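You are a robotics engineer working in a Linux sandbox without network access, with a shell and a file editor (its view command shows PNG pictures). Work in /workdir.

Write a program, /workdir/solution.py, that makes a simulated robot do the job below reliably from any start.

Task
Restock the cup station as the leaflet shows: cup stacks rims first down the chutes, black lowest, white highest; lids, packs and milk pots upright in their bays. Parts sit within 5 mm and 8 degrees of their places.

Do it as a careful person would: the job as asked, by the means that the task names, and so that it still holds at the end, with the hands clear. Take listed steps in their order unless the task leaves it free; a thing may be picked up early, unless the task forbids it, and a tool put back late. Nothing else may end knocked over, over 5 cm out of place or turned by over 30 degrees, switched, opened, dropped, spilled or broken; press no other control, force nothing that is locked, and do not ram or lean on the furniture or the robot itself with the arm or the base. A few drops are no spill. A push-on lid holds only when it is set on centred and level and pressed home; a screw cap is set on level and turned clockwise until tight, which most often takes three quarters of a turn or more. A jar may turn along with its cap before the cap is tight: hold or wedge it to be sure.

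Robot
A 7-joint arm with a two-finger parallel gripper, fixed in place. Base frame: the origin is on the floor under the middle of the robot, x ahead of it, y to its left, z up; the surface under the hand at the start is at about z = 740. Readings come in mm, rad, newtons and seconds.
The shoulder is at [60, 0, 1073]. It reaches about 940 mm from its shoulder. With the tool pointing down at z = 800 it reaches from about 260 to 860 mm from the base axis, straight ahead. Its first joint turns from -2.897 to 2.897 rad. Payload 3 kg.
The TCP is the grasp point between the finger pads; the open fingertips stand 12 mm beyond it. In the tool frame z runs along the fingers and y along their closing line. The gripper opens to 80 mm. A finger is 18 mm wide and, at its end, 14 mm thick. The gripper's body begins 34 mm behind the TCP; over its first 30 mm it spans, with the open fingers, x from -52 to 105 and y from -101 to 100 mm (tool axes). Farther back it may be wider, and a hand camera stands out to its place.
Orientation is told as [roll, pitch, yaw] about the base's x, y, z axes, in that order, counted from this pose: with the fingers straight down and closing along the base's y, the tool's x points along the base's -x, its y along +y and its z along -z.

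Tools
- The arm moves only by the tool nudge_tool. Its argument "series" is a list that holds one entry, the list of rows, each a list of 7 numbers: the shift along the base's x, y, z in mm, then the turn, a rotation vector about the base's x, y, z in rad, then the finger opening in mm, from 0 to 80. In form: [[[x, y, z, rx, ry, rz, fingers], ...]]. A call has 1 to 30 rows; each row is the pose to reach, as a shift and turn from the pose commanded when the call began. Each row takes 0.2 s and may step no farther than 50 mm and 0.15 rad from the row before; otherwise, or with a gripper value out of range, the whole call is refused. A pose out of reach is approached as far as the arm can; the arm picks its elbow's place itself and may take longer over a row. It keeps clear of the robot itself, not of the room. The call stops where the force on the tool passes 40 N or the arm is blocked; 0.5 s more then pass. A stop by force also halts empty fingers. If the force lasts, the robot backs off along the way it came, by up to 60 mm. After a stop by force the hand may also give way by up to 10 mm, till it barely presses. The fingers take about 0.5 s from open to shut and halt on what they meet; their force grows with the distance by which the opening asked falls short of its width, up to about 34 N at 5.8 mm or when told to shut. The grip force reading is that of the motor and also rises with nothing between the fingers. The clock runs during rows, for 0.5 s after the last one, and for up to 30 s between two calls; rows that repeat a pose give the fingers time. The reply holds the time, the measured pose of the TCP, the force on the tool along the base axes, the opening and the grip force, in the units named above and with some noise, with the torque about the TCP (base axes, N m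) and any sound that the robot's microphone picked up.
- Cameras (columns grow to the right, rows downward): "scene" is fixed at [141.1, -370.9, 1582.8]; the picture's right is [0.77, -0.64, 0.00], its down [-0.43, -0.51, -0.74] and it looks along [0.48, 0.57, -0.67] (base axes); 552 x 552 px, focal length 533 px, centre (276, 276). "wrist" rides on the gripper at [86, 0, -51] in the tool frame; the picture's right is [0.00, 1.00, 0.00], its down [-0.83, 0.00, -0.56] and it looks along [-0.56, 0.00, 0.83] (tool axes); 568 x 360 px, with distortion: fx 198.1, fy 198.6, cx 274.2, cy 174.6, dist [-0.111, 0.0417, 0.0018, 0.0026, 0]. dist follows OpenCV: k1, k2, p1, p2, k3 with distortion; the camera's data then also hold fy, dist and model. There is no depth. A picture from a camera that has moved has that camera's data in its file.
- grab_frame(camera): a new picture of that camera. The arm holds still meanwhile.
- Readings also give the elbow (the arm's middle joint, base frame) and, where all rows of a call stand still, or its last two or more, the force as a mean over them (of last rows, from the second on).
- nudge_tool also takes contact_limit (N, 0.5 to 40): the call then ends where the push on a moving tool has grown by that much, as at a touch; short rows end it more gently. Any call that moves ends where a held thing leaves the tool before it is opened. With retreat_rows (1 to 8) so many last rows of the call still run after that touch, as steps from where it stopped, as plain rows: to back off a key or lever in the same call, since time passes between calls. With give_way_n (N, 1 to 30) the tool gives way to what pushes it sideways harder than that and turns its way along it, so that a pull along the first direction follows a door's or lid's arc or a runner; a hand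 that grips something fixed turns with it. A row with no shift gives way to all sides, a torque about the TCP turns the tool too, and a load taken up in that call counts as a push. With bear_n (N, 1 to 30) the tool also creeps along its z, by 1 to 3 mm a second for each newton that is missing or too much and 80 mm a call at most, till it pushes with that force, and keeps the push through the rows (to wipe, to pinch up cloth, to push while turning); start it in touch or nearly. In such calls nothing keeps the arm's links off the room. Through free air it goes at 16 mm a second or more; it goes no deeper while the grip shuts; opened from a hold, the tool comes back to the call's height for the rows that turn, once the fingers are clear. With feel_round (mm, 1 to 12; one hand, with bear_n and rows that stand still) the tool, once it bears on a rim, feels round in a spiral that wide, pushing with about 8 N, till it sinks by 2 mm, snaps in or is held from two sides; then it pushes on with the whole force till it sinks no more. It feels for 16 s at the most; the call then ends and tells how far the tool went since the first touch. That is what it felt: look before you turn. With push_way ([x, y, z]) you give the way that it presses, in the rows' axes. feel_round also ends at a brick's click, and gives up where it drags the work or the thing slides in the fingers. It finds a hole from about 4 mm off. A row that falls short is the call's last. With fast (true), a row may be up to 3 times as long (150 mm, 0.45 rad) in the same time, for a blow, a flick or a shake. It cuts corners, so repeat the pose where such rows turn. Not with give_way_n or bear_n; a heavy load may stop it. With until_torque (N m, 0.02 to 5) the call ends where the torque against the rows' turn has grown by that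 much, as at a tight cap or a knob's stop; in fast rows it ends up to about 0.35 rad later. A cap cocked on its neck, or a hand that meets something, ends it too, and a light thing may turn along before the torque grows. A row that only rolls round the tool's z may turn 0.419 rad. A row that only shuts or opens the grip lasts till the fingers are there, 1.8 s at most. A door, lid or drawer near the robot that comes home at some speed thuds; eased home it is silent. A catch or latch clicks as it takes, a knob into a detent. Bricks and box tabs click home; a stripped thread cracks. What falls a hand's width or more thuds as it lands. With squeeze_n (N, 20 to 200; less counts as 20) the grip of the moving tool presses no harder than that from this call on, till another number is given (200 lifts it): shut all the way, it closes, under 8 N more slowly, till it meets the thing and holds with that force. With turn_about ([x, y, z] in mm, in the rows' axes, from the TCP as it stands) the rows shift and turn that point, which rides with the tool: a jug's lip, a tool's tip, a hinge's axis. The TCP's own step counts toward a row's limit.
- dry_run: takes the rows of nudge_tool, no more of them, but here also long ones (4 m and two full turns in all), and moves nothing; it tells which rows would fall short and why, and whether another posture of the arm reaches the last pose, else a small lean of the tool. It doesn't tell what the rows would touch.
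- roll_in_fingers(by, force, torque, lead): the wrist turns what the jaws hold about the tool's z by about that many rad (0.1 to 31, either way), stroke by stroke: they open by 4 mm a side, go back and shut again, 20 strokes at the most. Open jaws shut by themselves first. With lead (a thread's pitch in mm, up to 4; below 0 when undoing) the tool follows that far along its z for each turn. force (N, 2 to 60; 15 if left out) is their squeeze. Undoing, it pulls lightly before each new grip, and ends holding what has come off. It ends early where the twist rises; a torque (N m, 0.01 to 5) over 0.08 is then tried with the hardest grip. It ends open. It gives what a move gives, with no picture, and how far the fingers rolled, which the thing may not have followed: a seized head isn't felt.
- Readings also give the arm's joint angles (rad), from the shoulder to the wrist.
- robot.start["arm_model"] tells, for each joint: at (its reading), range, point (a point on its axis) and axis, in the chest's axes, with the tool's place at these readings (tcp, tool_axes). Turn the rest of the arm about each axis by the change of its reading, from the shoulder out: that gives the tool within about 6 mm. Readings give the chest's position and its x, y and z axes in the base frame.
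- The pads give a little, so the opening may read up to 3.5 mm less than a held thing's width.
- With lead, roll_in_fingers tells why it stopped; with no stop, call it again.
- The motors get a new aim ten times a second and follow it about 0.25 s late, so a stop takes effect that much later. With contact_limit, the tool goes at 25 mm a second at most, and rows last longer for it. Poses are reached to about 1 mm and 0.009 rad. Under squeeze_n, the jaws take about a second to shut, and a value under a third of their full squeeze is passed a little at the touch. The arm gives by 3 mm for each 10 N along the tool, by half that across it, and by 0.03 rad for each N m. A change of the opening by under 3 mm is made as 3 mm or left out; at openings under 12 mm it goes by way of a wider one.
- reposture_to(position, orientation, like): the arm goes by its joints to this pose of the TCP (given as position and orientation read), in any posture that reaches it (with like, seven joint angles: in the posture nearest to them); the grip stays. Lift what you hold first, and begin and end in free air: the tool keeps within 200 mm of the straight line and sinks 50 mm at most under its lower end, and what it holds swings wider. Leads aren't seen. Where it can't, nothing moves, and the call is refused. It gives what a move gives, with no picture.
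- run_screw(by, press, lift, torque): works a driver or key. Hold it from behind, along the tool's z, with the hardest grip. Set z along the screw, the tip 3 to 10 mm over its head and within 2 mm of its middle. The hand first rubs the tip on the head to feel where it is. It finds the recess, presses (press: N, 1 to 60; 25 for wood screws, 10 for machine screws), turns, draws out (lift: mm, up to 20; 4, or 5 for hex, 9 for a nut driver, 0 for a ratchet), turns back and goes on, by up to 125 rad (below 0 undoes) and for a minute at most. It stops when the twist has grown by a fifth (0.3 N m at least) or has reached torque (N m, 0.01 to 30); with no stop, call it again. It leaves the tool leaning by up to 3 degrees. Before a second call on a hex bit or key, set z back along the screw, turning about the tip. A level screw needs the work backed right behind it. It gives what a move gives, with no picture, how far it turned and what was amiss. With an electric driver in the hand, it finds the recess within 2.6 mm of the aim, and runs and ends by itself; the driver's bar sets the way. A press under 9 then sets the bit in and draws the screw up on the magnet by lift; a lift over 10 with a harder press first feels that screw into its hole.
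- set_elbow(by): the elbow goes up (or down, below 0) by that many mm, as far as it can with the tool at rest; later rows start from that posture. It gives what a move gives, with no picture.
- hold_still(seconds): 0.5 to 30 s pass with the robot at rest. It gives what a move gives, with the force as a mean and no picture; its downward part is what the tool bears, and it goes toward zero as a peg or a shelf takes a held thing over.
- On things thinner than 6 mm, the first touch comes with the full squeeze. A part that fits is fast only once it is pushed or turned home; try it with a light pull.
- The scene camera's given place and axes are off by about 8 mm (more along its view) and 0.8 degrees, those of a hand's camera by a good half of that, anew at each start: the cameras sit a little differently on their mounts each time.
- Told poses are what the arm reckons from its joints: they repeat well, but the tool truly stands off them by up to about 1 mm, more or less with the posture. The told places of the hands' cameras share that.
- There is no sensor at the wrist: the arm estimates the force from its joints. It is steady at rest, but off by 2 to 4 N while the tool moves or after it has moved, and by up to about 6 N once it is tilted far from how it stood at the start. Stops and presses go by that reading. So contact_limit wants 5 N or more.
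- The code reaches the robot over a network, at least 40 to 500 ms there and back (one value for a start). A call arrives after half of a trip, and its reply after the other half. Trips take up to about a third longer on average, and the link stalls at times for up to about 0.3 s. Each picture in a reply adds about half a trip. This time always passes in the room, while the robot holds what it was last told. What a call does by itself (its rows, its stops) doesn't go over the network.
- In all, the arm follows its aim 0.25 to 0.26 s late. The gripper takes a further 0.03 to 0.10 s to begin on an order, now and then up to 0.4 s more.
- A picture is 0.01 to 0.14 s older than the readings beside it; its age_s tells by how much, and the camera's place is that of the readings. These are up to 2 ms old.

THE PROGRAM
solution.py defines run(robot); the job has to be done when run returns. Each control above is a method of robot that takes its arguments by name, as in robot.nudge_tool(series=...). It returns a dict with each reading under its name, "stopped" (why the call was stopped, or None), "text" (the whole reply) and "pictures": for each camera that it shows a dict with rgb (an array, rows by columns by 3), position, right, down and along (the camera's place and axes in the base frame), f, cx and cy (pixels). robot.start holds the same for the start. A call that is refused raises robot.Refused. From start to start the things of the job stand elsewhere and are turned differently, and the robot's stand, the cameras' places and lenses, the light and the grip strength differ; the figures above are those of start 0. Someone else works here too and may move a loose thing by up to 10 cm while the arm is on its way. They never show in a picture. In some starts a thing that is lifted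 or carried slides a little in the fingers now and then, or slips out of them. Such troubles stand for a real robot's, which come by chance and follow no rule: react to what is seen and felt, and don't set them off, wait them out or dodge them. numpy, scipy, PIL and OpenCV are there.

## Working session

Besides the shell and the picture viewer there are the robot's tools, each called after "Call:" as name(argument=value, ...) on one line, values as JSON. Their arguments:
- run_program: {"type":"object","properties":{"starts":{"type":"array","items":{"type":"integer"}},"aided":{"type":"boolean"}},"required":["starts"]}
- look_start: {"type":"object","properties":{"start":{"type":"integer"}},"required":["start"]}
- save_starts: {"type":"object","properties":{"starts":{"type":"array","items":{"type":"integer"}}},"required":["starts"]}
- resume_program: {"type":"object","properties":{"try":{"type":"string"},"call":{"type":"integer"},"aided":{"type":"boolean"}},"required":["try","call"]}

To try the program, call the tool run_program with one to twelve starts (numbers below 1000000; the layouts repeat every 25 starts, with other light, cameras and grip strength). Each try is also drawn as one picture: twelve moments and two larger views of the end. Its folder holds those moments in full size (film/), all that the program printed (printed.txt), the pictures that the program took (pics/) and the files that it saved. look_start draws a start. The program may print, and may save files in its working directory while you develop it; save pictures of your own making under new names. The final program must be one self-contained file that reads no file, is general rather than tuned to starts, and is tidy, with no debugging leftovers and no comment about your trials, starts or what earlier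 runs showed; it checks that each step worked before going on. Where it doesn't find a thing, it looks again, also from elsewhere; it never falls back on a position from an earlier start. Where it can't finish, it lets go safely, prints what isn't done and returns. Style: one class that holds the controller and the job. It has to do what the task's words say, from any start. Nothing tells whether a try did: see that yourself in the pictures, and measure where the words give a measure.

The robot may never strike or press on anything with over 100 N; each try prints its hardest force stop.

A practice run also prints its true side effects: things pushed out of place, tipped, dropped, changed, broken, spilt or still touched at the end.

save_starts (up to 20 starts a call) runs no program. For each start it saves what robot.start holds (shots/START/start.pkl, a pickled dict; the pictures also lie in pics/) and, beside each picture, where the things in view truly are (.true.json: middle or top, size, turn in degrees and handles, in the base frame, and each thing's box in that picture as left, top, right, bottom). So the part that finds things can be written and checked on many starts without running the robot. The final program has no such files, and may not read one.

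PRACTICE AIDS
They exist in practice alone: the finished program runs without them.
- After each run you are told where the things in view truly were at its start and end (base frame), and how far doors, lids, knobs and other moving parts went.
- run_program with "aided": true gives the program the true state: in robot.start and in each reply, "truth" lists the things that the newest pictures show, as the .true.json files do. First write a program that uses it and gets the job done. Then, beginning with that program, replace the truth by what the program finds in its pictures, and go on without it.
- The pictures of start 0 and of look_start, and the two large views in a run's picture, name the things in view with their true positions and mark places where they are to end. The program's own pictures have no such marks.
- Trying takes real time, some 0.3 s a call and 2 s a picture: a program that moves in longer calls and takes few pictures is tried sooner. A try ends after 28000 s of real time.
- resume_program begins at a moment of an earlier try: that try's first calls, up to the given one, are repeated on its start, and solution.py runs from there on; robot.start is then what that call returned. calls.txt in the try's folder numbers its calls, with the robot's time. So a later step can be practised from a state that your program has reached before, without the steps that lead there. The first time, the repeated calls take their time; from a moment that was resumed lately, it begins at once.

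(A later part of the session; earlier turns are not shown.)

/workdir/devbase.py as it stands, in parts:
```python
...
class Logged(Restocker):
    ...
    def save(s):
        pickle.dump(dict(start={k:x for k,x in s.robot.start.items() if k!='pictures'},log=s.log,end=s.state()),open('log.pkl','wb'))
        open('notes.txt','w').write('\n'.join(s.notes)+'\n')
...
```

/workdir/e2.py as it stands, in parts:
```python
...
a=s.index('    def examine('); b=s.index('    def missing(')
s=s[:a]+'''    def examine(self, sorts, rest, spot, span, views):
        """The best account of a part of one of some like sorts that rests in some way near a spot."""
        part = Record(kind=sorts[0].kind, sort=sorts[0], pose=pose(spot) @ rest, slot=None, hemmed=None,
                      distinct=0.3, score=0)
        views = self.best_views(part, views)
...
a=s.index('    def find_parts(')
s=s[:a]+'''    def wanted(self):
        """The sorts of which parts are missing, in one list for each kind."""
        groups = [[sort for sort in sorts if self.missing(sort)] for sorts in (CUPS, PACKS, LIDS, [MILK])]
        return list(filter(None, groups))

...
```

Call:
run_program(starts=[212,213,214,215,216,217,218,219,220,221])

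```text
start 212: the program ran to its end; ended at 1117 s after 790 calls; force stops 0; side effects: none; picture: runs/029_start212/film.png
truly, at the start (base frame, mm): cup station middle [441.0, 371.0, 837.0], turned -45.0 degrees; black espresso cup stack middle [311.0, 612.0, 808.0], turned -35.0 degrees; brown espresso cup stack middle [256.0, 681.0, 808.0], turned 44.0 degrees; white espresso cup stack middle [68.0, 565.0, 808.0], turned 35.0 degrees; black espresso cup stack middle [371.0, 777.0, 808.0], turned -54.0 degrees; brown espresso cup stack middle [153.0, 528.0, 808.0], turned -40.0 degrees; white espresso cup stack middle [184.0, 629.0, 808.0], turned -59.0 degrees; black espresso lid stack middle [630.0, 61.0, 763.0], turned -44.0 degrees; white espresso lid stack middle [565.0, 113.0, 763.0], turned -49.0 degrees; black espresso lid stack middle [543.0, 17.0, 763.0], turned -35.0 degrees; stirrer pack middle [581.0, -72.0, 789.0], turned 79.0 degrees; stirrer pack middle [672.0, -53.0, 789.0], turned -29.0 degrees; sugar pack middle [735.0, 131.0, 789.0], turned 133.0 degrees; sugar pack middle [899.0, 278.0, 789.0], turned 65.0 degrees; coffee pack middle [742.0, 272.0, 789.0], turned -68.0 degrees; coffee pack middle [776.0, 32.0, 789.0], turned -161.0 degrees
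truly, at the end (base frame, mm): cup station middle [441.0, 371.0, 837.0], turned -45.0 degrees; black espresso cup stack middle [278.0, 453.0, 821.0], turned -134.0 degrees; brown espresso cup stack middle [556.0, 242.0, 868.0], turned -25.0 degrees; white espresso cup stack middle [344.0, 521.0, 915.0], turned -70.0 degrees; black espresso cup stack middle [524.0, 206.0, 821.0], turned 160.0 degrees; brown espresso cup stack middle [311.0, 487.0, 868.0], turned -43.0 degrees; white espresso cup stack middle [591.0, 273.0, 915.0], turned -151.0 degrees; black espresso lid stack middle [478.0, 306.0, 771.0], turned -119.0 degrees; white espresso lid stack middle [425.0, 355.0, 771.0], turned -168.0 degrees; black espresso lid stack middle [376.0, 406.0, 771.0], turned 4.0 degrees; stirrer pack middle [431.0, 434.0, 841.0], turned 136.0 degrees; stirrer pack middle [408.0, 458.0, 841.0], turned -45.0 degrees; sugar pack middle [456.0, 410.0, 841.0], turned 135.0 degrees; sugar pack middle [480.0, 386.0, 841.0], turned 136.0 degrees; coffee pack middle [505.0, 360.0, 841.0], turned -45.0 degrees; coffee pack middle [529.0, 336.0, 841.0], turned 135.0 degrees
[59] the white lid stack is not seen where it was; [68] the stirrer pack met something on its way down; [177] the station is restocked; filled 19 1033 1116.6

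start 213: the program ran to its end; ended at 1170 s after 709 calls; force stops 0; side effects: none; picture: runs/029_start213/film.png
truly, at the start (base frame, mm): cup station middle [490.0, 402.0, 837.0], turned -43.0 degrees; black espresso cup stack middle [296.0, 631.0, 808.0], turned -52.0 degrees; brown espresso cup stack middle [239.0, 733.0, 808.0], turned -66.0 degrees; white espresso cup stack middle [76.0, 580.0, 808.0], turned -44.0 degrees; black espresso cup stack middle [344.0, 754.0, 808.0], turned 106.0 degrees; brown espresso cup stack middle [170.0, 535.0, 808.0], turned -66.0 degrees; white espresso cup stack middle [181.0, 663.0, 808.0], turned -31.0 degrees; black espresso lid stack middle [644.0, 16.0, 763.0], turned -52.0 degrees; white espresso lid stack middle [567.0, 112.0, 763.0], turned -45.0 degrees; black espresso lid stack middle [468.0, 97.0, 763.0], turned -44.0 degrees; stirrer pack middle [806.0, 289.0, 789.0], turned 125.0 degrees; stirrer pack middle [771.0, 198.0, 789.0], turned -163.0 degrees; sugar pack middle [715.0, 237.0, 789.0], turned -52.0 degrees; sugar pack middle [716.0, 65.0, 789.0], turned -88.0 degrees; coffee pack middle [569.0, -39.0, 789.0], turned -57.0 degrees; coffee pack middle [849.0, 91.0, 789.0], turned -140.0 degrees
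truly, at the end (base frame, mm): cup station middle [490.0, 402.0, 837.0], turned -43.0 degrees; black espresso cup stack middle [324.0, 480.0, 820.0], turned -120.0 degrees; brown espresso cup stack middle [608.0, 275.0, 868.0], turned -18.0 degrees; white espresso cup stack middle [390.0, 547.0, 915.0], turned -149.0 degrees; black espresso cup stack middle [576.0, 241.0, 821.0], turned -12.0 degrees; brown espresso cup stack middle [358.0, 513.0, 868.0], turned -77.0 degrees; white espresso cup stack middle [643.0, 308.0, 915.0], turned -111.0 degrees; black espresso lid stack middle [424.0, 436.0, 771.0], turned 6.0 degrees; white espresso lid stack middle [475.0, 386.0, 771.0], turned -40.0 degrees; black espresso lid stack middle [527.0, 339.0, 771.0], turned -160.0 degrees; stirrer pack middle [477.0, 466.0, 841.0], turned 137.0 degrees; stirrer pack middle [454.0, 489.0, 841.0], turned 137.0 degrees; sugar pack middle [528.0, 417.0, 841.0], turned 136.0 degrees; sugar pack middle [504.0, 442.0, 841.0], turned -44.0 degrees; coffee pack middle [577.0, 368.0, 841.0], turned -44.0 degrees; coffee pack middle [554.0, 394.0, 841.0], turned 136.0 degrees
[161] the station is restocked; filled 19 971 1169.3

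start 214: the program ran to its end; ended at 1081 s after 779 calls; force stops 0; side effects: none; picture: runs/029_start214/film.png
truly, at the start (base frame, mm): cup station middle [474.0, 250.0, 837.0], turned -90.0 degrees; black espresso cup stack middle [560.0, 537.0, 808.0], turned -87.0 degrees; brown espresso cup stack middle [684.0, 672.0, 808.0], turned -56.0 degrees; white espresso cup stack middle [360.0, 640.0, 808.0], turned -56.0 degrees; black espresso cup stack middle [645.0, 536.0, 808.0], turned 171.0 degrees; brown espresso cup stack middle [423.0, 521.0, 808.0], turned -88.0 degrees; white espresso cup stack middle [479.0, 618.0, 808.0], turned -103.0 degrees; black espresso lid stack middle [323.0, -165.0, 763.0], turned -165.0 degrees; white espresso lid stack middle [383.0, -71.0, 763.0], turned -95.0 degrees; black espresso lid stack middle [291.0, -72.0, 763.0], turned -74.0 degrees; stirrer pack middle [619.0, -4.0, 789.0], turned -180.0 degrees; stirrer pack middle [452.0, 5.0, 789.0], turned 91.0 degrees; sugar pack middle [642.0, -128.0, 789.0], turned -54.0 degrees; sugar pack middle [508.0, -76.0, 789.0], turned 10.0 degrees; coffee pack middle [276.0, 44.0, 789.0], turned -90.0 degrees; coffee pack middle [480.0, -157.0, 789.0], turned 157.0 degrees
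truly, at the end (base frame, mm): cup station middle [474.0, 250.0, 837.0], turned -90.0 degrees; black espresso cup stack middle [417.0, 422.0, 821.0], turned 172.0 degrees; brown espresso cup stack middle [464.0, 76.0, 868.0], turned 82.0 degrees; white espresso cup stack middle [511.0, 76.0, 916.0], turned -65.0 degrees; black espresso cup stack middle [417.0, 76.0, 820.0], turned 82.0 degrees; brown espresso cup stack middle [464.0, 422.0, 868.0], turned 168.0 degrees; white espresso cup stack middle [511.0, 423.0, 916.0], turned -74.0 degrees; black espresso lid stack middle [454.0, 321.0, 771.0], turned 99.0 degrees; white espresso lid stack middle [454.0, 250.0, 771.0], turned 121.0 degrees; black espresso lid stack middle [453.0, 179.0, 771.0], turned 47.0 degrees; stirrer pack middle [511.0, 336.0, 841.0], turned 90.0 degrees; stirrer pack middle [512.0, 302.0, 841.0], turned 90.0 degrees; sugar pack middle [512.0, 267.0, 841.0], turned -90.0 degrees; sugar pack middle [512.0, 233.0, 841.0], turned 90.0 degrees; coffee pack middle [512.0, 198.0, 841.0], turned -90.0 degrees; coffee pack middle [512.0, 164.0, 841.0], turned -90.0 degrees
[107] the sugar pack met something on its way down; [167] the station is restocked; filled 19 1209 1081.3

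start 215: the program ran to its end; ended at 1208 s after 728 calls; force stops 0; side effects: none; picture: runs/029_start215/film.png
truly, at the start (base frame, mm): cup station middle [454.0, 461.0, 837.0], turned -53.0 degrees; black espresso cup stack middle [235.0, 642.0, 808.0], turned -48.0 degrees; brown espresso cup stack middle [309.0, 793.0, 808.0], turned -65.0 degrees; white espresso cup stack middle [80.0, 638.0, 808.0], turned -47.0 degrees; black espresso cup stack middle [154.0, 844.0, 808.0], turned -79.0 degrees; brown espresso cup stack middle [158.0, 592.0, 808.0], turned -55.0 degrees; white espresso cup stack middle [159.0, 712.0, 808.0], turned -61.0 degrees; black espresso lid stack middle [650.0, 110.0, 763.0], turned -73.0 degrees; white espresso lid stack middle [589.0, 176.0, 763.0], turned -46.0 degrees; black espresso lid stack middle [546.0, 80.0, 763.0], turned -51.0 degrees; stirrer pack middle [672.0, 266.0, 789.0], turned -6.0 degrees; stirrer pack middle [447.0, 223.0, 789.0], turned 50.0 degrees; sugar pack middle [857.0, 245.0, 789.0], turned -92.0 degrees; sugar pack middle [771.0, 336.0, 789.0], turned 12.0 degrees; coffee pack middle [386.0, 260.0, 789.0], turned 86.0 degrees; coffee pack middle [726.0, 57.0, 789.0], turned 39.0 degrees
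truly, at the end (base frame, mm): cup station middle [454.0, 461.0, 837.0], turned -53.0 degrees; black espresso cup stack middle [304.0, 563.0, 820.0], turned -125.0 degrees; brown espresso cup stack middle [551.0, 317.0, 869.0], turned 92.0 degrees; white espresso cup stack middle [591.0, 343.0, 915.0], turned -100.0 degrees; black espresso cup stack middle [514.0, 288.0, 821.0], turned 156.0 degrees; brown espresso cup stack middle [341.0, 593.0, 868.0], turned -143.0 degrees; white espresso cup stack middle [378.0, 622.0, 915.0], turned -45.0 degrees; black espresso lid stack middle [480.0, 392.0, 771.0], turned 24.0 degrees; white espresso lid stack middle [436.0, 447.0, 771.0], turned 177.0 degrees; black espresso lid stack middle [395.0, 505.0, 771.0], turned -20.0 degrees; stirrer pack middle [432.0, 553.0, 841.0], turned -53.0 degrees; stirrer pack middle [453.0, 526.0, 841.0], turned 127.0 degrees; sugar pack middle [494.0, 469.0, 841.0], turned -52.0 degrees; sugar pack middle [474.0, 497.0, 841.0], turned -52.0 degrees; coffee pack middle [515.0, 442.0, 841.0], turned -53.0 degrees; coffee pack middle [537.0, 416.0, 841.0], turned 127.0 degrees
[40] the black cup stack slipped out of the fingers; [91] the coffee pack met something on its way down; [93] the coffee pack met something on its way down; [167] the station is restocked; filled 19 1067 1207.6

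start 216: the program ran to its end; ended at 1377 s after 785 calls; force stops 0; side effects: none; picture: runs/029_start216/film.png
truly, at the start (base frame, mm): cup station middle [461.0, 407.0, 837.0], turned -44.0 degrees; black espresso cup stack middle [266.0, 583.0, 808.0], turned -36.0 degrees; brown espresso cup stack middle [102.0, 698.0, 808.0], turned 28.0 degrees; white espresso cup stack middle [128.0, 438.0, 808.0], turned -38.0 degrees; black espresso cup stack middle [317.0, 687.0, 808.0], turned -113.0 degrees; brown espresso cup stack middle [170.0, 544.0, 808.0], turned -51.0 degrees; white espresso cup stack middle [209.0, 655.0, 808.0], turned -33.0 degrees; black espresso lid stack middle [728.0, 63.0, 763.0], turned -43.0 degrees; white espresso lid stack middle [578.0, 106.0, 763.0], turned -52.0 degrees; black espresso lid stack middle [480.0, 73.0, 763.0], turned -44.0 degrees; stirrer pack middle [585.0, -64.0, 789.0], turned 33.0 degrees; stirrer pack middle [654.0, 137.0, 789.0], turned 62.0 degrees; sugar pack middle [718.0, -26.0, 789.0], turned 43.0 degrees; sugar pack middle [904.0, 209.0, 789.0], turned 96.0 degrees; coffee pack middle [448.0, 214.0, 789.0], turned -132.0 degrees; coffee pack middle [803.0, 252.0, 789.0], turned 35.0 degrees
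truly, at the end (base frame, mm): cup station middle [461.0, 407.0, 837.0], turned -44.0 degrees; black espresso cup stack middle [546.0, 244.0, 821.0], turned -159.0 degrees; brown espresso cup stack middle [579.0, 278.0, 868.0], turned -32.0 degrees; white espresso cup stack middle [362.0, 555.0, 915.0], turned -147.0 degrees; black espresso cup stack middle [297.0, 486.0, 821.0], turned 149.0 degrees; brown espresso cup stack middle [327.0, 522.0, 868.0], turned -69.0 degrees; white espresso cup stack middle [612.0, 312.0, 916.0], turned -106.0 degrees; black espresso lid stack middle [395.0, 441.0, 771.0], turned 45.0 degrees; white espresso lid stack middle [445.0, 388.0, 771.0], turned 173.0 degrees; black espresso lid stack middle [497.0, 343.0, 771.0], turned -148.0 degrees; stirrer pack middle [450.0, 471.0, 841.0], turned 136.0 degrees; stirrer pack middle [426.0, 494.0, 841.0], turned 136.0 degrees; sugar pack middle [474.0, 447.0, 841.0], turned 136.0 degrees; sugar pack middle [498.0, 422.0, 841.0], turned -44.0 degrees; coffee pack middle [524.0, 397.0, 841.0], turned 135.0 degrees; coffee pack middle [550.0, 374.0, 841.0], turned -44.0 degrees
[16] the milk pot is not seen where it was; [94] the coffee pack slipped out of the fingers; [184] the station is restocked; filled 19 1140 1376.6

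start 217: the program ran to its end; ended at 1117 s after 782 calls; force stops 0; side effects: none; picture: runs/029_start217/film.png
truly, at the start (base frame, mm): cup station middle [462.0, 375.0, 837.0], turned -44.0 degrees; black espresso cup stack middle [266.0, 580.0, 808.0], turned 33.0 degrees; brown espresso cup stack middle [315.0, 717.0, 808.0], turned -37.0 degrees; white espresso cup stack middle [111.0, 612.0, 808.0], turned -42.0 degrees; black espresso cup stack middle [235.0, 846.0, 808.0], turned 134.0 degrees; brown espresso cup stack middle [205.0, 497.0, 808.0], turned -54.0 degrees; white espresso cup stack middle [187.0, 688.0, 808.0], turned -61.0 degrees; black espresso lid stack middle [688.0, -33.0, 763.0], turned -92.0 degrees; white espresso lid stack middle [570.0, 103.0, 763.0], turned -45.0 degrees; black espresso lid stack middle [561.0, -12.0, 763.0], turned 66.0 degrees; stirrer pack middle [861.0, 122.0, 789.0], turned 119.0 degrees; stirrer pack middle [811.0, 183.0, 789.0], turned 101.0 degrees; sugar pack middle [717.0, 90.0, 789.0], turned 51.0 degrees; sugar pack middle [660.0, 194.0, 789.0], turned -77.0 degrees; coffee pack middle [903.0, 205.0, 789.0], turned -57.0 degrees; coffee pack middle [791.0, 308.0, 789.0], turned 169.0 degrees
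truly, at the end (base frame, mm): cup station middle [462.0, 375.0, 837.0], turned -44.0 degrees; black espresso cup stack middle [298.0, 455.0, 821.0], turned -30.0 degrees; brown espresso cup stack middle [579.0, 246.0, 869.0], turned -118.0 degrees; white espresso cup stack middle [365.0, 522.0, 915.0], turned -138.0 degrees; black espresso cup stack middle [545.0, 214.0, 821.0], turned -76.0 degrees; brown espresso cup stack middle [332.0, 488.0, 868.0], turned -115.0 degrees; white espresso cup stack middle [613.0, 280.0, 915.0], turned -153.0 degrees; black espresso lid stack middle [499.0, 311.0, 771.0], turned -107.0 degrees; white espresso lid stack middle [447.0, 359.0, 771.0], turned -168.0 degrees; black espresso lid stack middle [397.0, 410.0, 771.0], turned 110.0 degrees; stirrer pack middle [452.0, 438.0, 841.0], turned 135.0 degrees; stirrer pack middle [427.0, 462.0, 841.0], turned 136.0 degrees; sugar pack middle [477.0, 414.0, 841.0], turned 136.0 degrees; sugar pack middle [501.0, 389.0, 841.0], turned 136.0 degrees; coffee pack middle [525.0, 365.0, 841.0], turned -44.0 degrees; coffee pack middle [550.0, 342.0, 841.0], turned 136.0 degrees
[38] the brown cup stack is not seen where it was; [181] the station is restocked; filled 19 1038 1116.3

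start 218: the program ran to its end; ended at 1085 s after 769 calls; force stops 0; side effects: none; picture: runs/029_start218/film.png
truly, at the start (base frame, mm): cup station middle [473.0, 151.0, 837.0], turned -91.0 degrees; black espresso cup stack middle [498.0, 421.0, 808.0], turned -89.0 degrees; brown espresso cup stack middle [599.0, 558.0, 808.0], turned -108.0 degrees; white espresso cup stack middle [319.0, 511.0, 808.0], turned 54.0 degrees; black espresso cup stack middle [708.0, 437.0, 808.0], turned 143.0 degrees; brown espresso cup stack middle [407.0, 419.0, 808.0], turned -112.0 degrees; white espresso cup stack middle [511.0, 533.0, 808.0], turned -110.0 degrees; black espresso lid stack middle [417.0, -273.0, 763.0], turned -54.0 degrees; white espresso lid stack middle [445.0, -118.0, 763.0], turned -78.0 degrees; black espresso lid stack middle [350.0, -147.0, 763.0], turned -114.0 degrees; stirrer pack middle [307.0, -256.0, 789.0], turned -145.0 degrees; stirrer pack middle [646.0, -256.0, 789.0], turned 55.0 degrees; sugar pack middle [734.0, -234.0, 789.0], turned -76.0 degrees; sugar pack middle [631.0, 154.0, 789.0], turned -7.0 degrees; coffee pack middle [736.0, -122.0, 789.0], turned 77.0 degrees; coffee pack middle [549.0, -246.0, 789.0], turned -43.0 degrees
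truly, at the end (base frame, mm): cup station middle [473.0, 151.0, 837.0], turned -91.0 degrees; black espresso cup stack middle [417.0, 325.0, 821.0], turned -155.0 degrees; brown espresso cup stack middle [461.0, -21.0, 868.0], turned 109.0 degrees; white espresso cup stack middle [509.0, -26.0, 915.0], turned -14.0 degrees; black espresso cup stack middle [414.0, -23.0, 821.0], turned -2.0 degrees; brown espresso cup stack middle [465.0, 326.0, 869.0], turned 151.0 degrees; white espresso cup stack middle [513.0, 325.0, 916.0], turned -73.0 degrees; black espresso lid stack middle [454.0, 223.0, 771.0], turned -37.0 degrees; white espresso lid stack middle [451.0, 151.0, 771.0], turned -157.0 degrees; black espresso lid stack middle [451.0, 81.0, 771.0], turned 78.0 degrees; stirrer pack middle [512.0, 203.0, 841.0], turned -91.0 degrees; stirrer pack middle [512.0, 236.0, 841.0], turned 89.0 degrees; sugar pack middle [512.0, 167.0, 841.0], turned -91.0 degrees; sugar pack middle [510.0, 134.0, 841.0], turned 89.0 degrees; coffee pack middle [511.0, 98.0, 841.0], turned -91.0 degrees; coffee pack middle [510.0, 65.0, 841.0], turned 89.0 degrees
[63] the stirrer pack met something on its way down; [75] the sugar pack is not seen where it was; [98] the sugar pack met something on its way down; [169] the station is restocked; filled 19 1036 1084.4

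start 219: the program ran to its end; ended at 1437 s after 794 calls; force stops 0; side effects: none; picture: runs/029_start219/film.png
truly, at the start (base frame, mm): cup station middle [459.0, 451.0, 837.0], turned -42.0 degrees; black espresso cup stack middle [289.0, 667.0, 808.0], turned -63.0 degrees; brown espresso cup stack middle [244.0, 784.0, 808.0], turned -61.0 degrees; white espresso cup stack middle [105.0, 623.0, 808.0], turned -42.0 degrees; black espresso cup stack middle [358.0, 795.0, 808.0], turned -65.0 degrees; brown espresso cup stack middle [174.0, 553.0, 808.0], turned -46.0 degrees; white espresso cup stack middle [161.0, 703.0, 808.0], turned -48.0 degrees; black espresso lid stack middle [837.0, 161.0, 763.0], turned -148.0 degrees; white espresso lid stack middle [429.0, 199.0, 763.0], turned -23.0 degrees; black espresso lid stack middle [517.0, 132.0, 763.0], turned -76.0 degrees; stirrer pack middle [643.0, 264.0, 789.0], turned -50.0 degrees; stirrer pack middle [731.0, 255.0, 789.0], turned -159.0 degrees; sugar pack middle [729.0, 43.0, 789.0], turned 95.0 degrees; sugar pack middle [893.0, 319.0, 789.0], turned 169.0 degrees; coffee pack middle [683.0, 316.0, 789.0], turned -47.0 degrees; coffee pack middle [814.0, 396.0, 789.0], turned -20.0 degrees
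truly, at the end (base frame, mm): cup station middle [459.0, 451.0, 837.0], turned -42.0 degrees; black espresso cup stack middle [293.0, 524.0, 821.0], turned -139.0 degrees; brown espresso cup stack middle [582.0, 325.0, 868.0], turned 168.0 degrees; white espresso cup stack middle [356.0, 595.0, 916.0], turned -100.0 degrees; black espresso cup stack middle [549.0, 291.0, 821.0], turned 156.0 degrees; brown espresso cup stack middle [324.0, 560.0, 868.0], turned -97.0 degrees; white espresso cup stack middle [613.0, 361.0, 915.0], turned -117.0 degrees; black espresso lid stack middle [498.0, 387.0, 771.0], turned -143.0 degrees; white espresso lid stack middle [445.0, 434.0, 771.0], turned -77.0 degrees; black espresso lid stack middle [393.0, 483.0, 771.0], turned -52.0 degrees; stirrer pack middle [446.0, 515.0, 841.0], turned -42.0 degrees; stirrer pack middle [420.0, 537.0, 841.0], turned 138.0 degrees; sugar pack middle [471.0, 491.0, 841.0], turned 138.0 degrees; sugar pack middle [496.0, 468.0, 841.0], turned 138.0 degrees; coffee pack middle [548.0, 420.0, 841.0], turned 138.0 degrees; coffee pack middle [523.0, 443.0, 841.0], turned -42.0 degrees
[184] the station is restocked; filled 19 1336 1436.4

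start 220: the program ran to its end; ended at 1474 s after 847 calls; force stops 0; side effects: none; picture: runs/029_start220/film.png
truly, at the start (base frame, mm): cup station middle [589.0, -229.0, 837.0], turned -137.0 degrees; black espresso cup stack middle [789.0, -42.0, 808.0], turned -121.0 degrees; brown espresso cup stack middle [961.0, -70.0, 808.0], turned -119.0 degrees; white espresso cup stack middle [811.0, 101.0, 808.0], turned -81.0 degrees; black espresso cup stack middle [928.0, -180.0, 808.0], turned -161.0 degrees; brown espresso cup stack middle [698.0, 44.0, 808.0], turned -127.0 degrees; white espresso cup stack middle [895.0, 27.0, 808.0], turned -132.0 degrees; black espresso lid stack middle [317.0, -452.0, 763.0], turned 137.0 degrees; white espresso lid stack middle [451.0, -106.0, 763.0], turned 40.0 degrees; black espresso lid stack middle [290.0, -311.0, 763.0], turned 37.0 degrees; stirrer pack middle [455.0, -485.0, 789.0], turned 112.0 degrees; stirrer pack middle [373.0, -614.0, 789.0], turned 21.0 degrees; sugar pack middle [354.0, -535.0, 789.0], turned 179.0 degrees; sugar pack middle [139.0, -441.0, 789.0], turned 175.0 degrees; coffee pack middle [504.0, -528.0, 789.0], turned -128.0 degrees; coffee pack middle [378.0, -401.0, 789.0], turned 81.0 degrees
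truly, at the end (base frame, mm): cup station middle [589.0, -229.0, 837.0], turned -137.0 degrees; black espresso cup stack middle [421.0, -306.0, 820.0], turned 119.0 degrees; brown espresso cup stack middle [455.0, -339.0, 868.0], turned 51.0 degrees; white espresso cup stack middle [740.0, -140.0, 915.0], turned -63.0 degrees; black espresso cup stack middle [679.0, -67.0, 820.0], turned -32.0 degrees; brown espresso cup stack middle [709.0, -105.0, 868.0], turned 170.0 degrees; white espresso cup stack middle [486.0, -374.0, 916.0], turned -80.0 degrees; black espresso lid stack middle [625.0, -164.0, 771.0], turned 174.0 degrees; white espresso lid stack middle [575.0, -212.0, 771.0], turned -163.0 degrees; black espresso lid stack middle [523.0, -262.0, 771.0], turned 127.0 degrees; stirrer pack middle [653.0, -222.0, 841.0], turned -137.0 degrees; stirrer pack middle [679.0, -197.0, 841.0], turned 43.0 degrees; sugar pack middle [601.0, -268.0, 841.0], turned -138.0 degrees; sugar pack middle [628.0, -245.0, 841.0], turned -137.0 degrees; coffee pack middle [552.0, -315.0, 841.0], turned 43.0 degrees; coffee pack middle [577.0, -293.0, 841.0], turned -137.0 degrees
[32] the white cup stack slipped out of the fingers; [66] the stirrer pack slipped out of the fingers; [141] the black lid stack is not seen where it was; [196] the station is restocked; filled 19 1393 1473.0

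start 221: the program ran to its end; ended at 1028 s after 763 calls; force stops 0; side effects: none; picture: runs/029_start221/film.png
truly, at the start (base frame, mm): cup station middle [507.0, 259.0, 837.0], turned -93.0 degrees; black espresso cup stack middle [485.0, 525.0, 808.0], turned -90.0 degrees; brown espresso cup stack middle [712.0, 547.0, 808.0], turned 126.0 degrees; white espresso cup stack middle [296.0, 589.0, 808.0], turned -159.0 degrees; black espresso cup stack middle [618.0, 550.0, 808.0], turned -101.0 degrees; brown espresso cup stack middle [404.0, 552.0, 808.0], turned -97.0 degrees; white espresso cup stack middle [480.0, 640.0, 808.0], turned -177.0 degrees; black espresso lid stack middle [322.0, -132.0, 763.0], turned -124.0 degrees; white espresso lid stack middle [399.0, -35.0, 763.0], turned -77.0 degrees; black espresso lid stack middle [305.0, -33.0, 763.0], turned -100.0 degrees; stirrer pack middle [526.0, -85.0, 789.0], turned 172.0 degrees; stirrer pack middle [521.0, -171.0, 789.0], turned -102.0 degrees; sugar pack middle [430.0, -125.0, 789.0], turned 121.0 degrees; sugar pack middle [622.0, -21.0, 789.0], turned -48.0 degrees; coffee pack middle [583.0, -101.0, 789.0], turned -33.0 degrees; coffee pack middle [692.0, -30.0, 789.0], turned -99.0 degrees
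truly, at the end (base frame, mm): cup station middle [507.0, 259.0, 837.0], turned -93.0 degrees; black espresso cup stack middle [460.0, 437.0, 821.0], turned -150.0 degrees; brown espresso cup stack middle [488.0, 87.0, 868.0], turned -27.0 degrees; white espresso cup stack middle [535.0, 86.0, 915.0], turned 112.0 degrees; black espresso cup stack middle [440.0, 89.0, 821.0], turned 173.0 degrees; brown espresso cup stack middle [506.0, 433.0, 868.0], turned -167.0 degrees; white espresso cup stack middle [554.0, 429.0, 915.0], turned -139.0 degrees; black espresso lid stack middle [491.0, 332.0, 771.0], turned 137.0 degrees; white espresso lid stack middle [485.0, 261.0, 771.0], turned 161.0 degrees; black espresso lid stack middle [483.0, 190.0, 771.0], turned 23.0 degrees; stirrer pack middle [550.0, 343.0, 841.0], turned -93.0 degrees; stirrer pack middle [547.0, 310.0, 841.0], turned -94.0 degrees; sugar pack middle [545.0, 275.0, 841.0], turned 87.0 degrees; sugar pack middle [544.0, 239.0, 841.0], turned -93.0 degrees; coffee pack middle [540.0, 171.0, 841.0], turned 87.0 degrees; coffee pack middle [542.0, 205.0, 841.0], turned 87.0 degrees
[134] the milk pot is not seen where it was; [171] the station is restocked; filled 19 1089 1027.6
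```

```bash
cd /workdir; cat s5.py; ls runs/029_start212 runs/029_start212/film; python s5.py 029_start2{12,13,14,15,16,17,18,19,20,21} 2>&1 | cut -c1-200
```

```text
from off import *
import collections
R=collections.defaultdict(list)
for n in sys.argv[1:]:
    r=Run(n); last={}
    for k,e in enumerate(r.log):
        st=[t for t in e['truth'] or [] if 'station' in t['name']]
        if not st: continue
        S=stpose(e['truth']); S2=e['state']['station']
        for name,p,sl,h in e['state']['parts']:
            if sl:
                so=[s for s in SORTS if s.name==name][0]; seat=sum(STEPS,[])[sl[0]][1]; c=carry(S2@seat,[Z*so.kind.height/2])[0]
                T=[t for t in e['truth'] if so.kind.name.split()[0] in t['name'] and norm(np.array(t['centre'])-c)<12]
                if T: last[sl[0]]=(carry(inv(S2@seat),[T[0]['centre']])[0]-Z*so.kind.height/2,T[0]['tilt'],err(S,S2)[[0,1,5]],np.array(st[0]['centre'])[2])
    for k,x in last.items(): R[k].append(x)
    print(n,list(last.values())[-1][2:] if last else '')
for k in sorted(R): print(k,' '.join(f"({x[0][0]:.1f},{x[0][1]:.1f},{x[0][2]:.1f})t{x[1]}" for x in R[k]))
runs/029_start212:
calls.txt
film
film.png
log.pkl
notes.txt
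pics
printed.txt
solution.py

runs/029_start212/film:
00_0s.png
01_53s.png
02_106s.png
03_154s.png
04_214s.png
05_266s.png
06_377s.png
07_467s.png
08_645s.png
09_886s.png
10_984s.png
11_1117s.png
029_start212 
029_start213 
029_start214 
029_start215 
029_start216 
029_start217 
029_start218 
029_start219 
029_start220 
029_start221 
```

View /workdir/runs/029_start220/film.png

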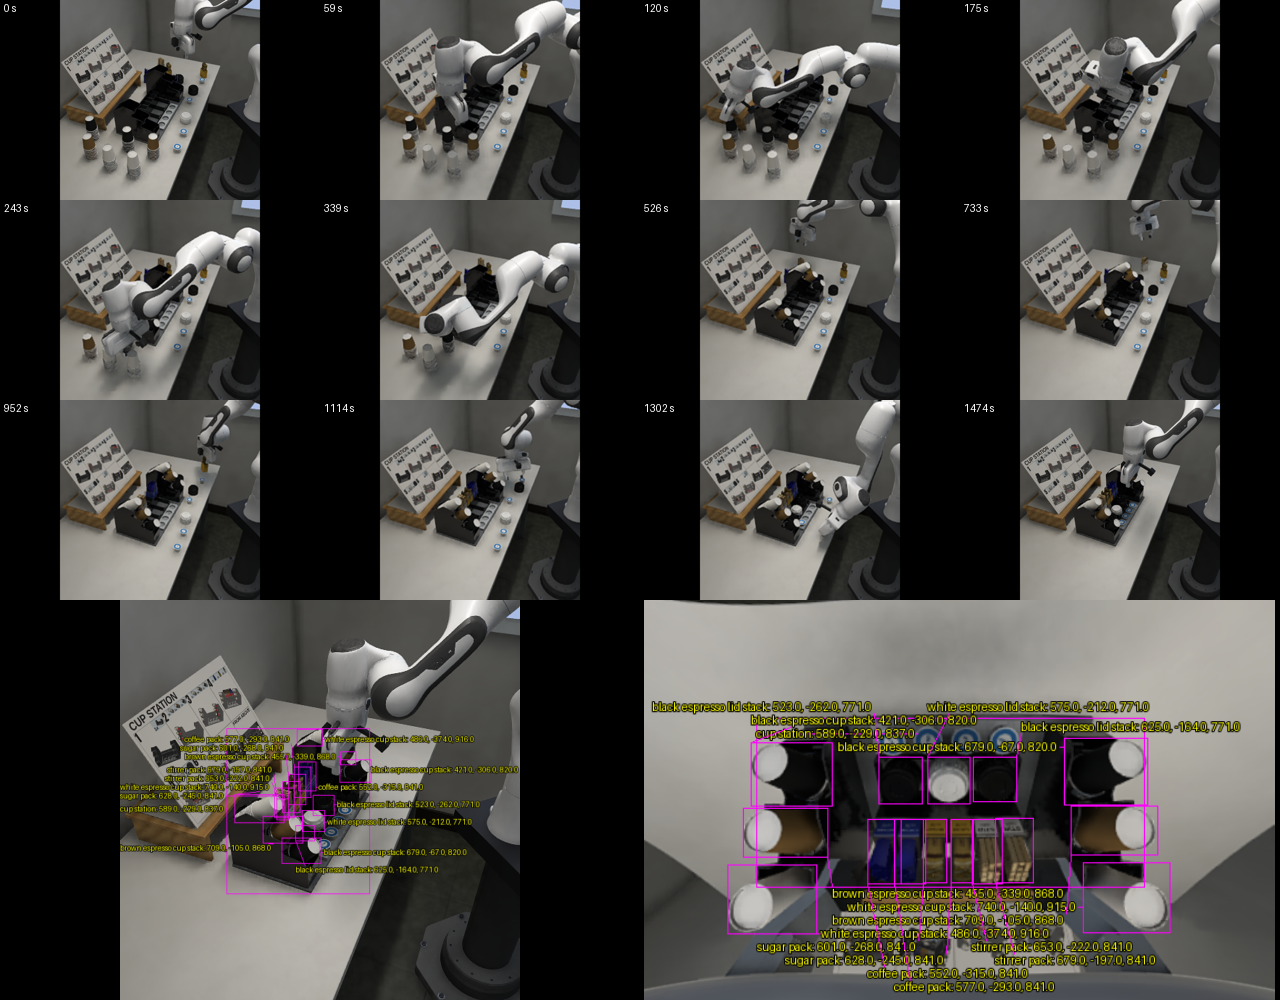

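```bash
cd /workdir && cat > endpics.py <<'E'
import sys,glob,numpy as np
from PIL import Image
ims=[]
for d in sorted(glob.glob(f'runs/{sys.argv[1]}_start*')):
    f=sorted(glob.glob(d+'/pics/*_wrist.png'),key=lambda f:int(f.split('/')[-1].split('_')[0]))[-1]
    im=Image.open(f).convert('RGB').crop((110,70,440,270)).rotate(180).resize((495,300),Image.BICUBIC); a=np.array(im,float); ims.append((255*(a/a.max())**.7).astype(np.uint8))
ims+=[0*ims[0]]*(-len(ims)%3)
Image.fromarray(np.vstack([np.hstack(ims[i:i+3]) for i in range(0,len(ims),3)])).save('v/a.png')
E
python endpics.py 029
```

```text
(no output)
```

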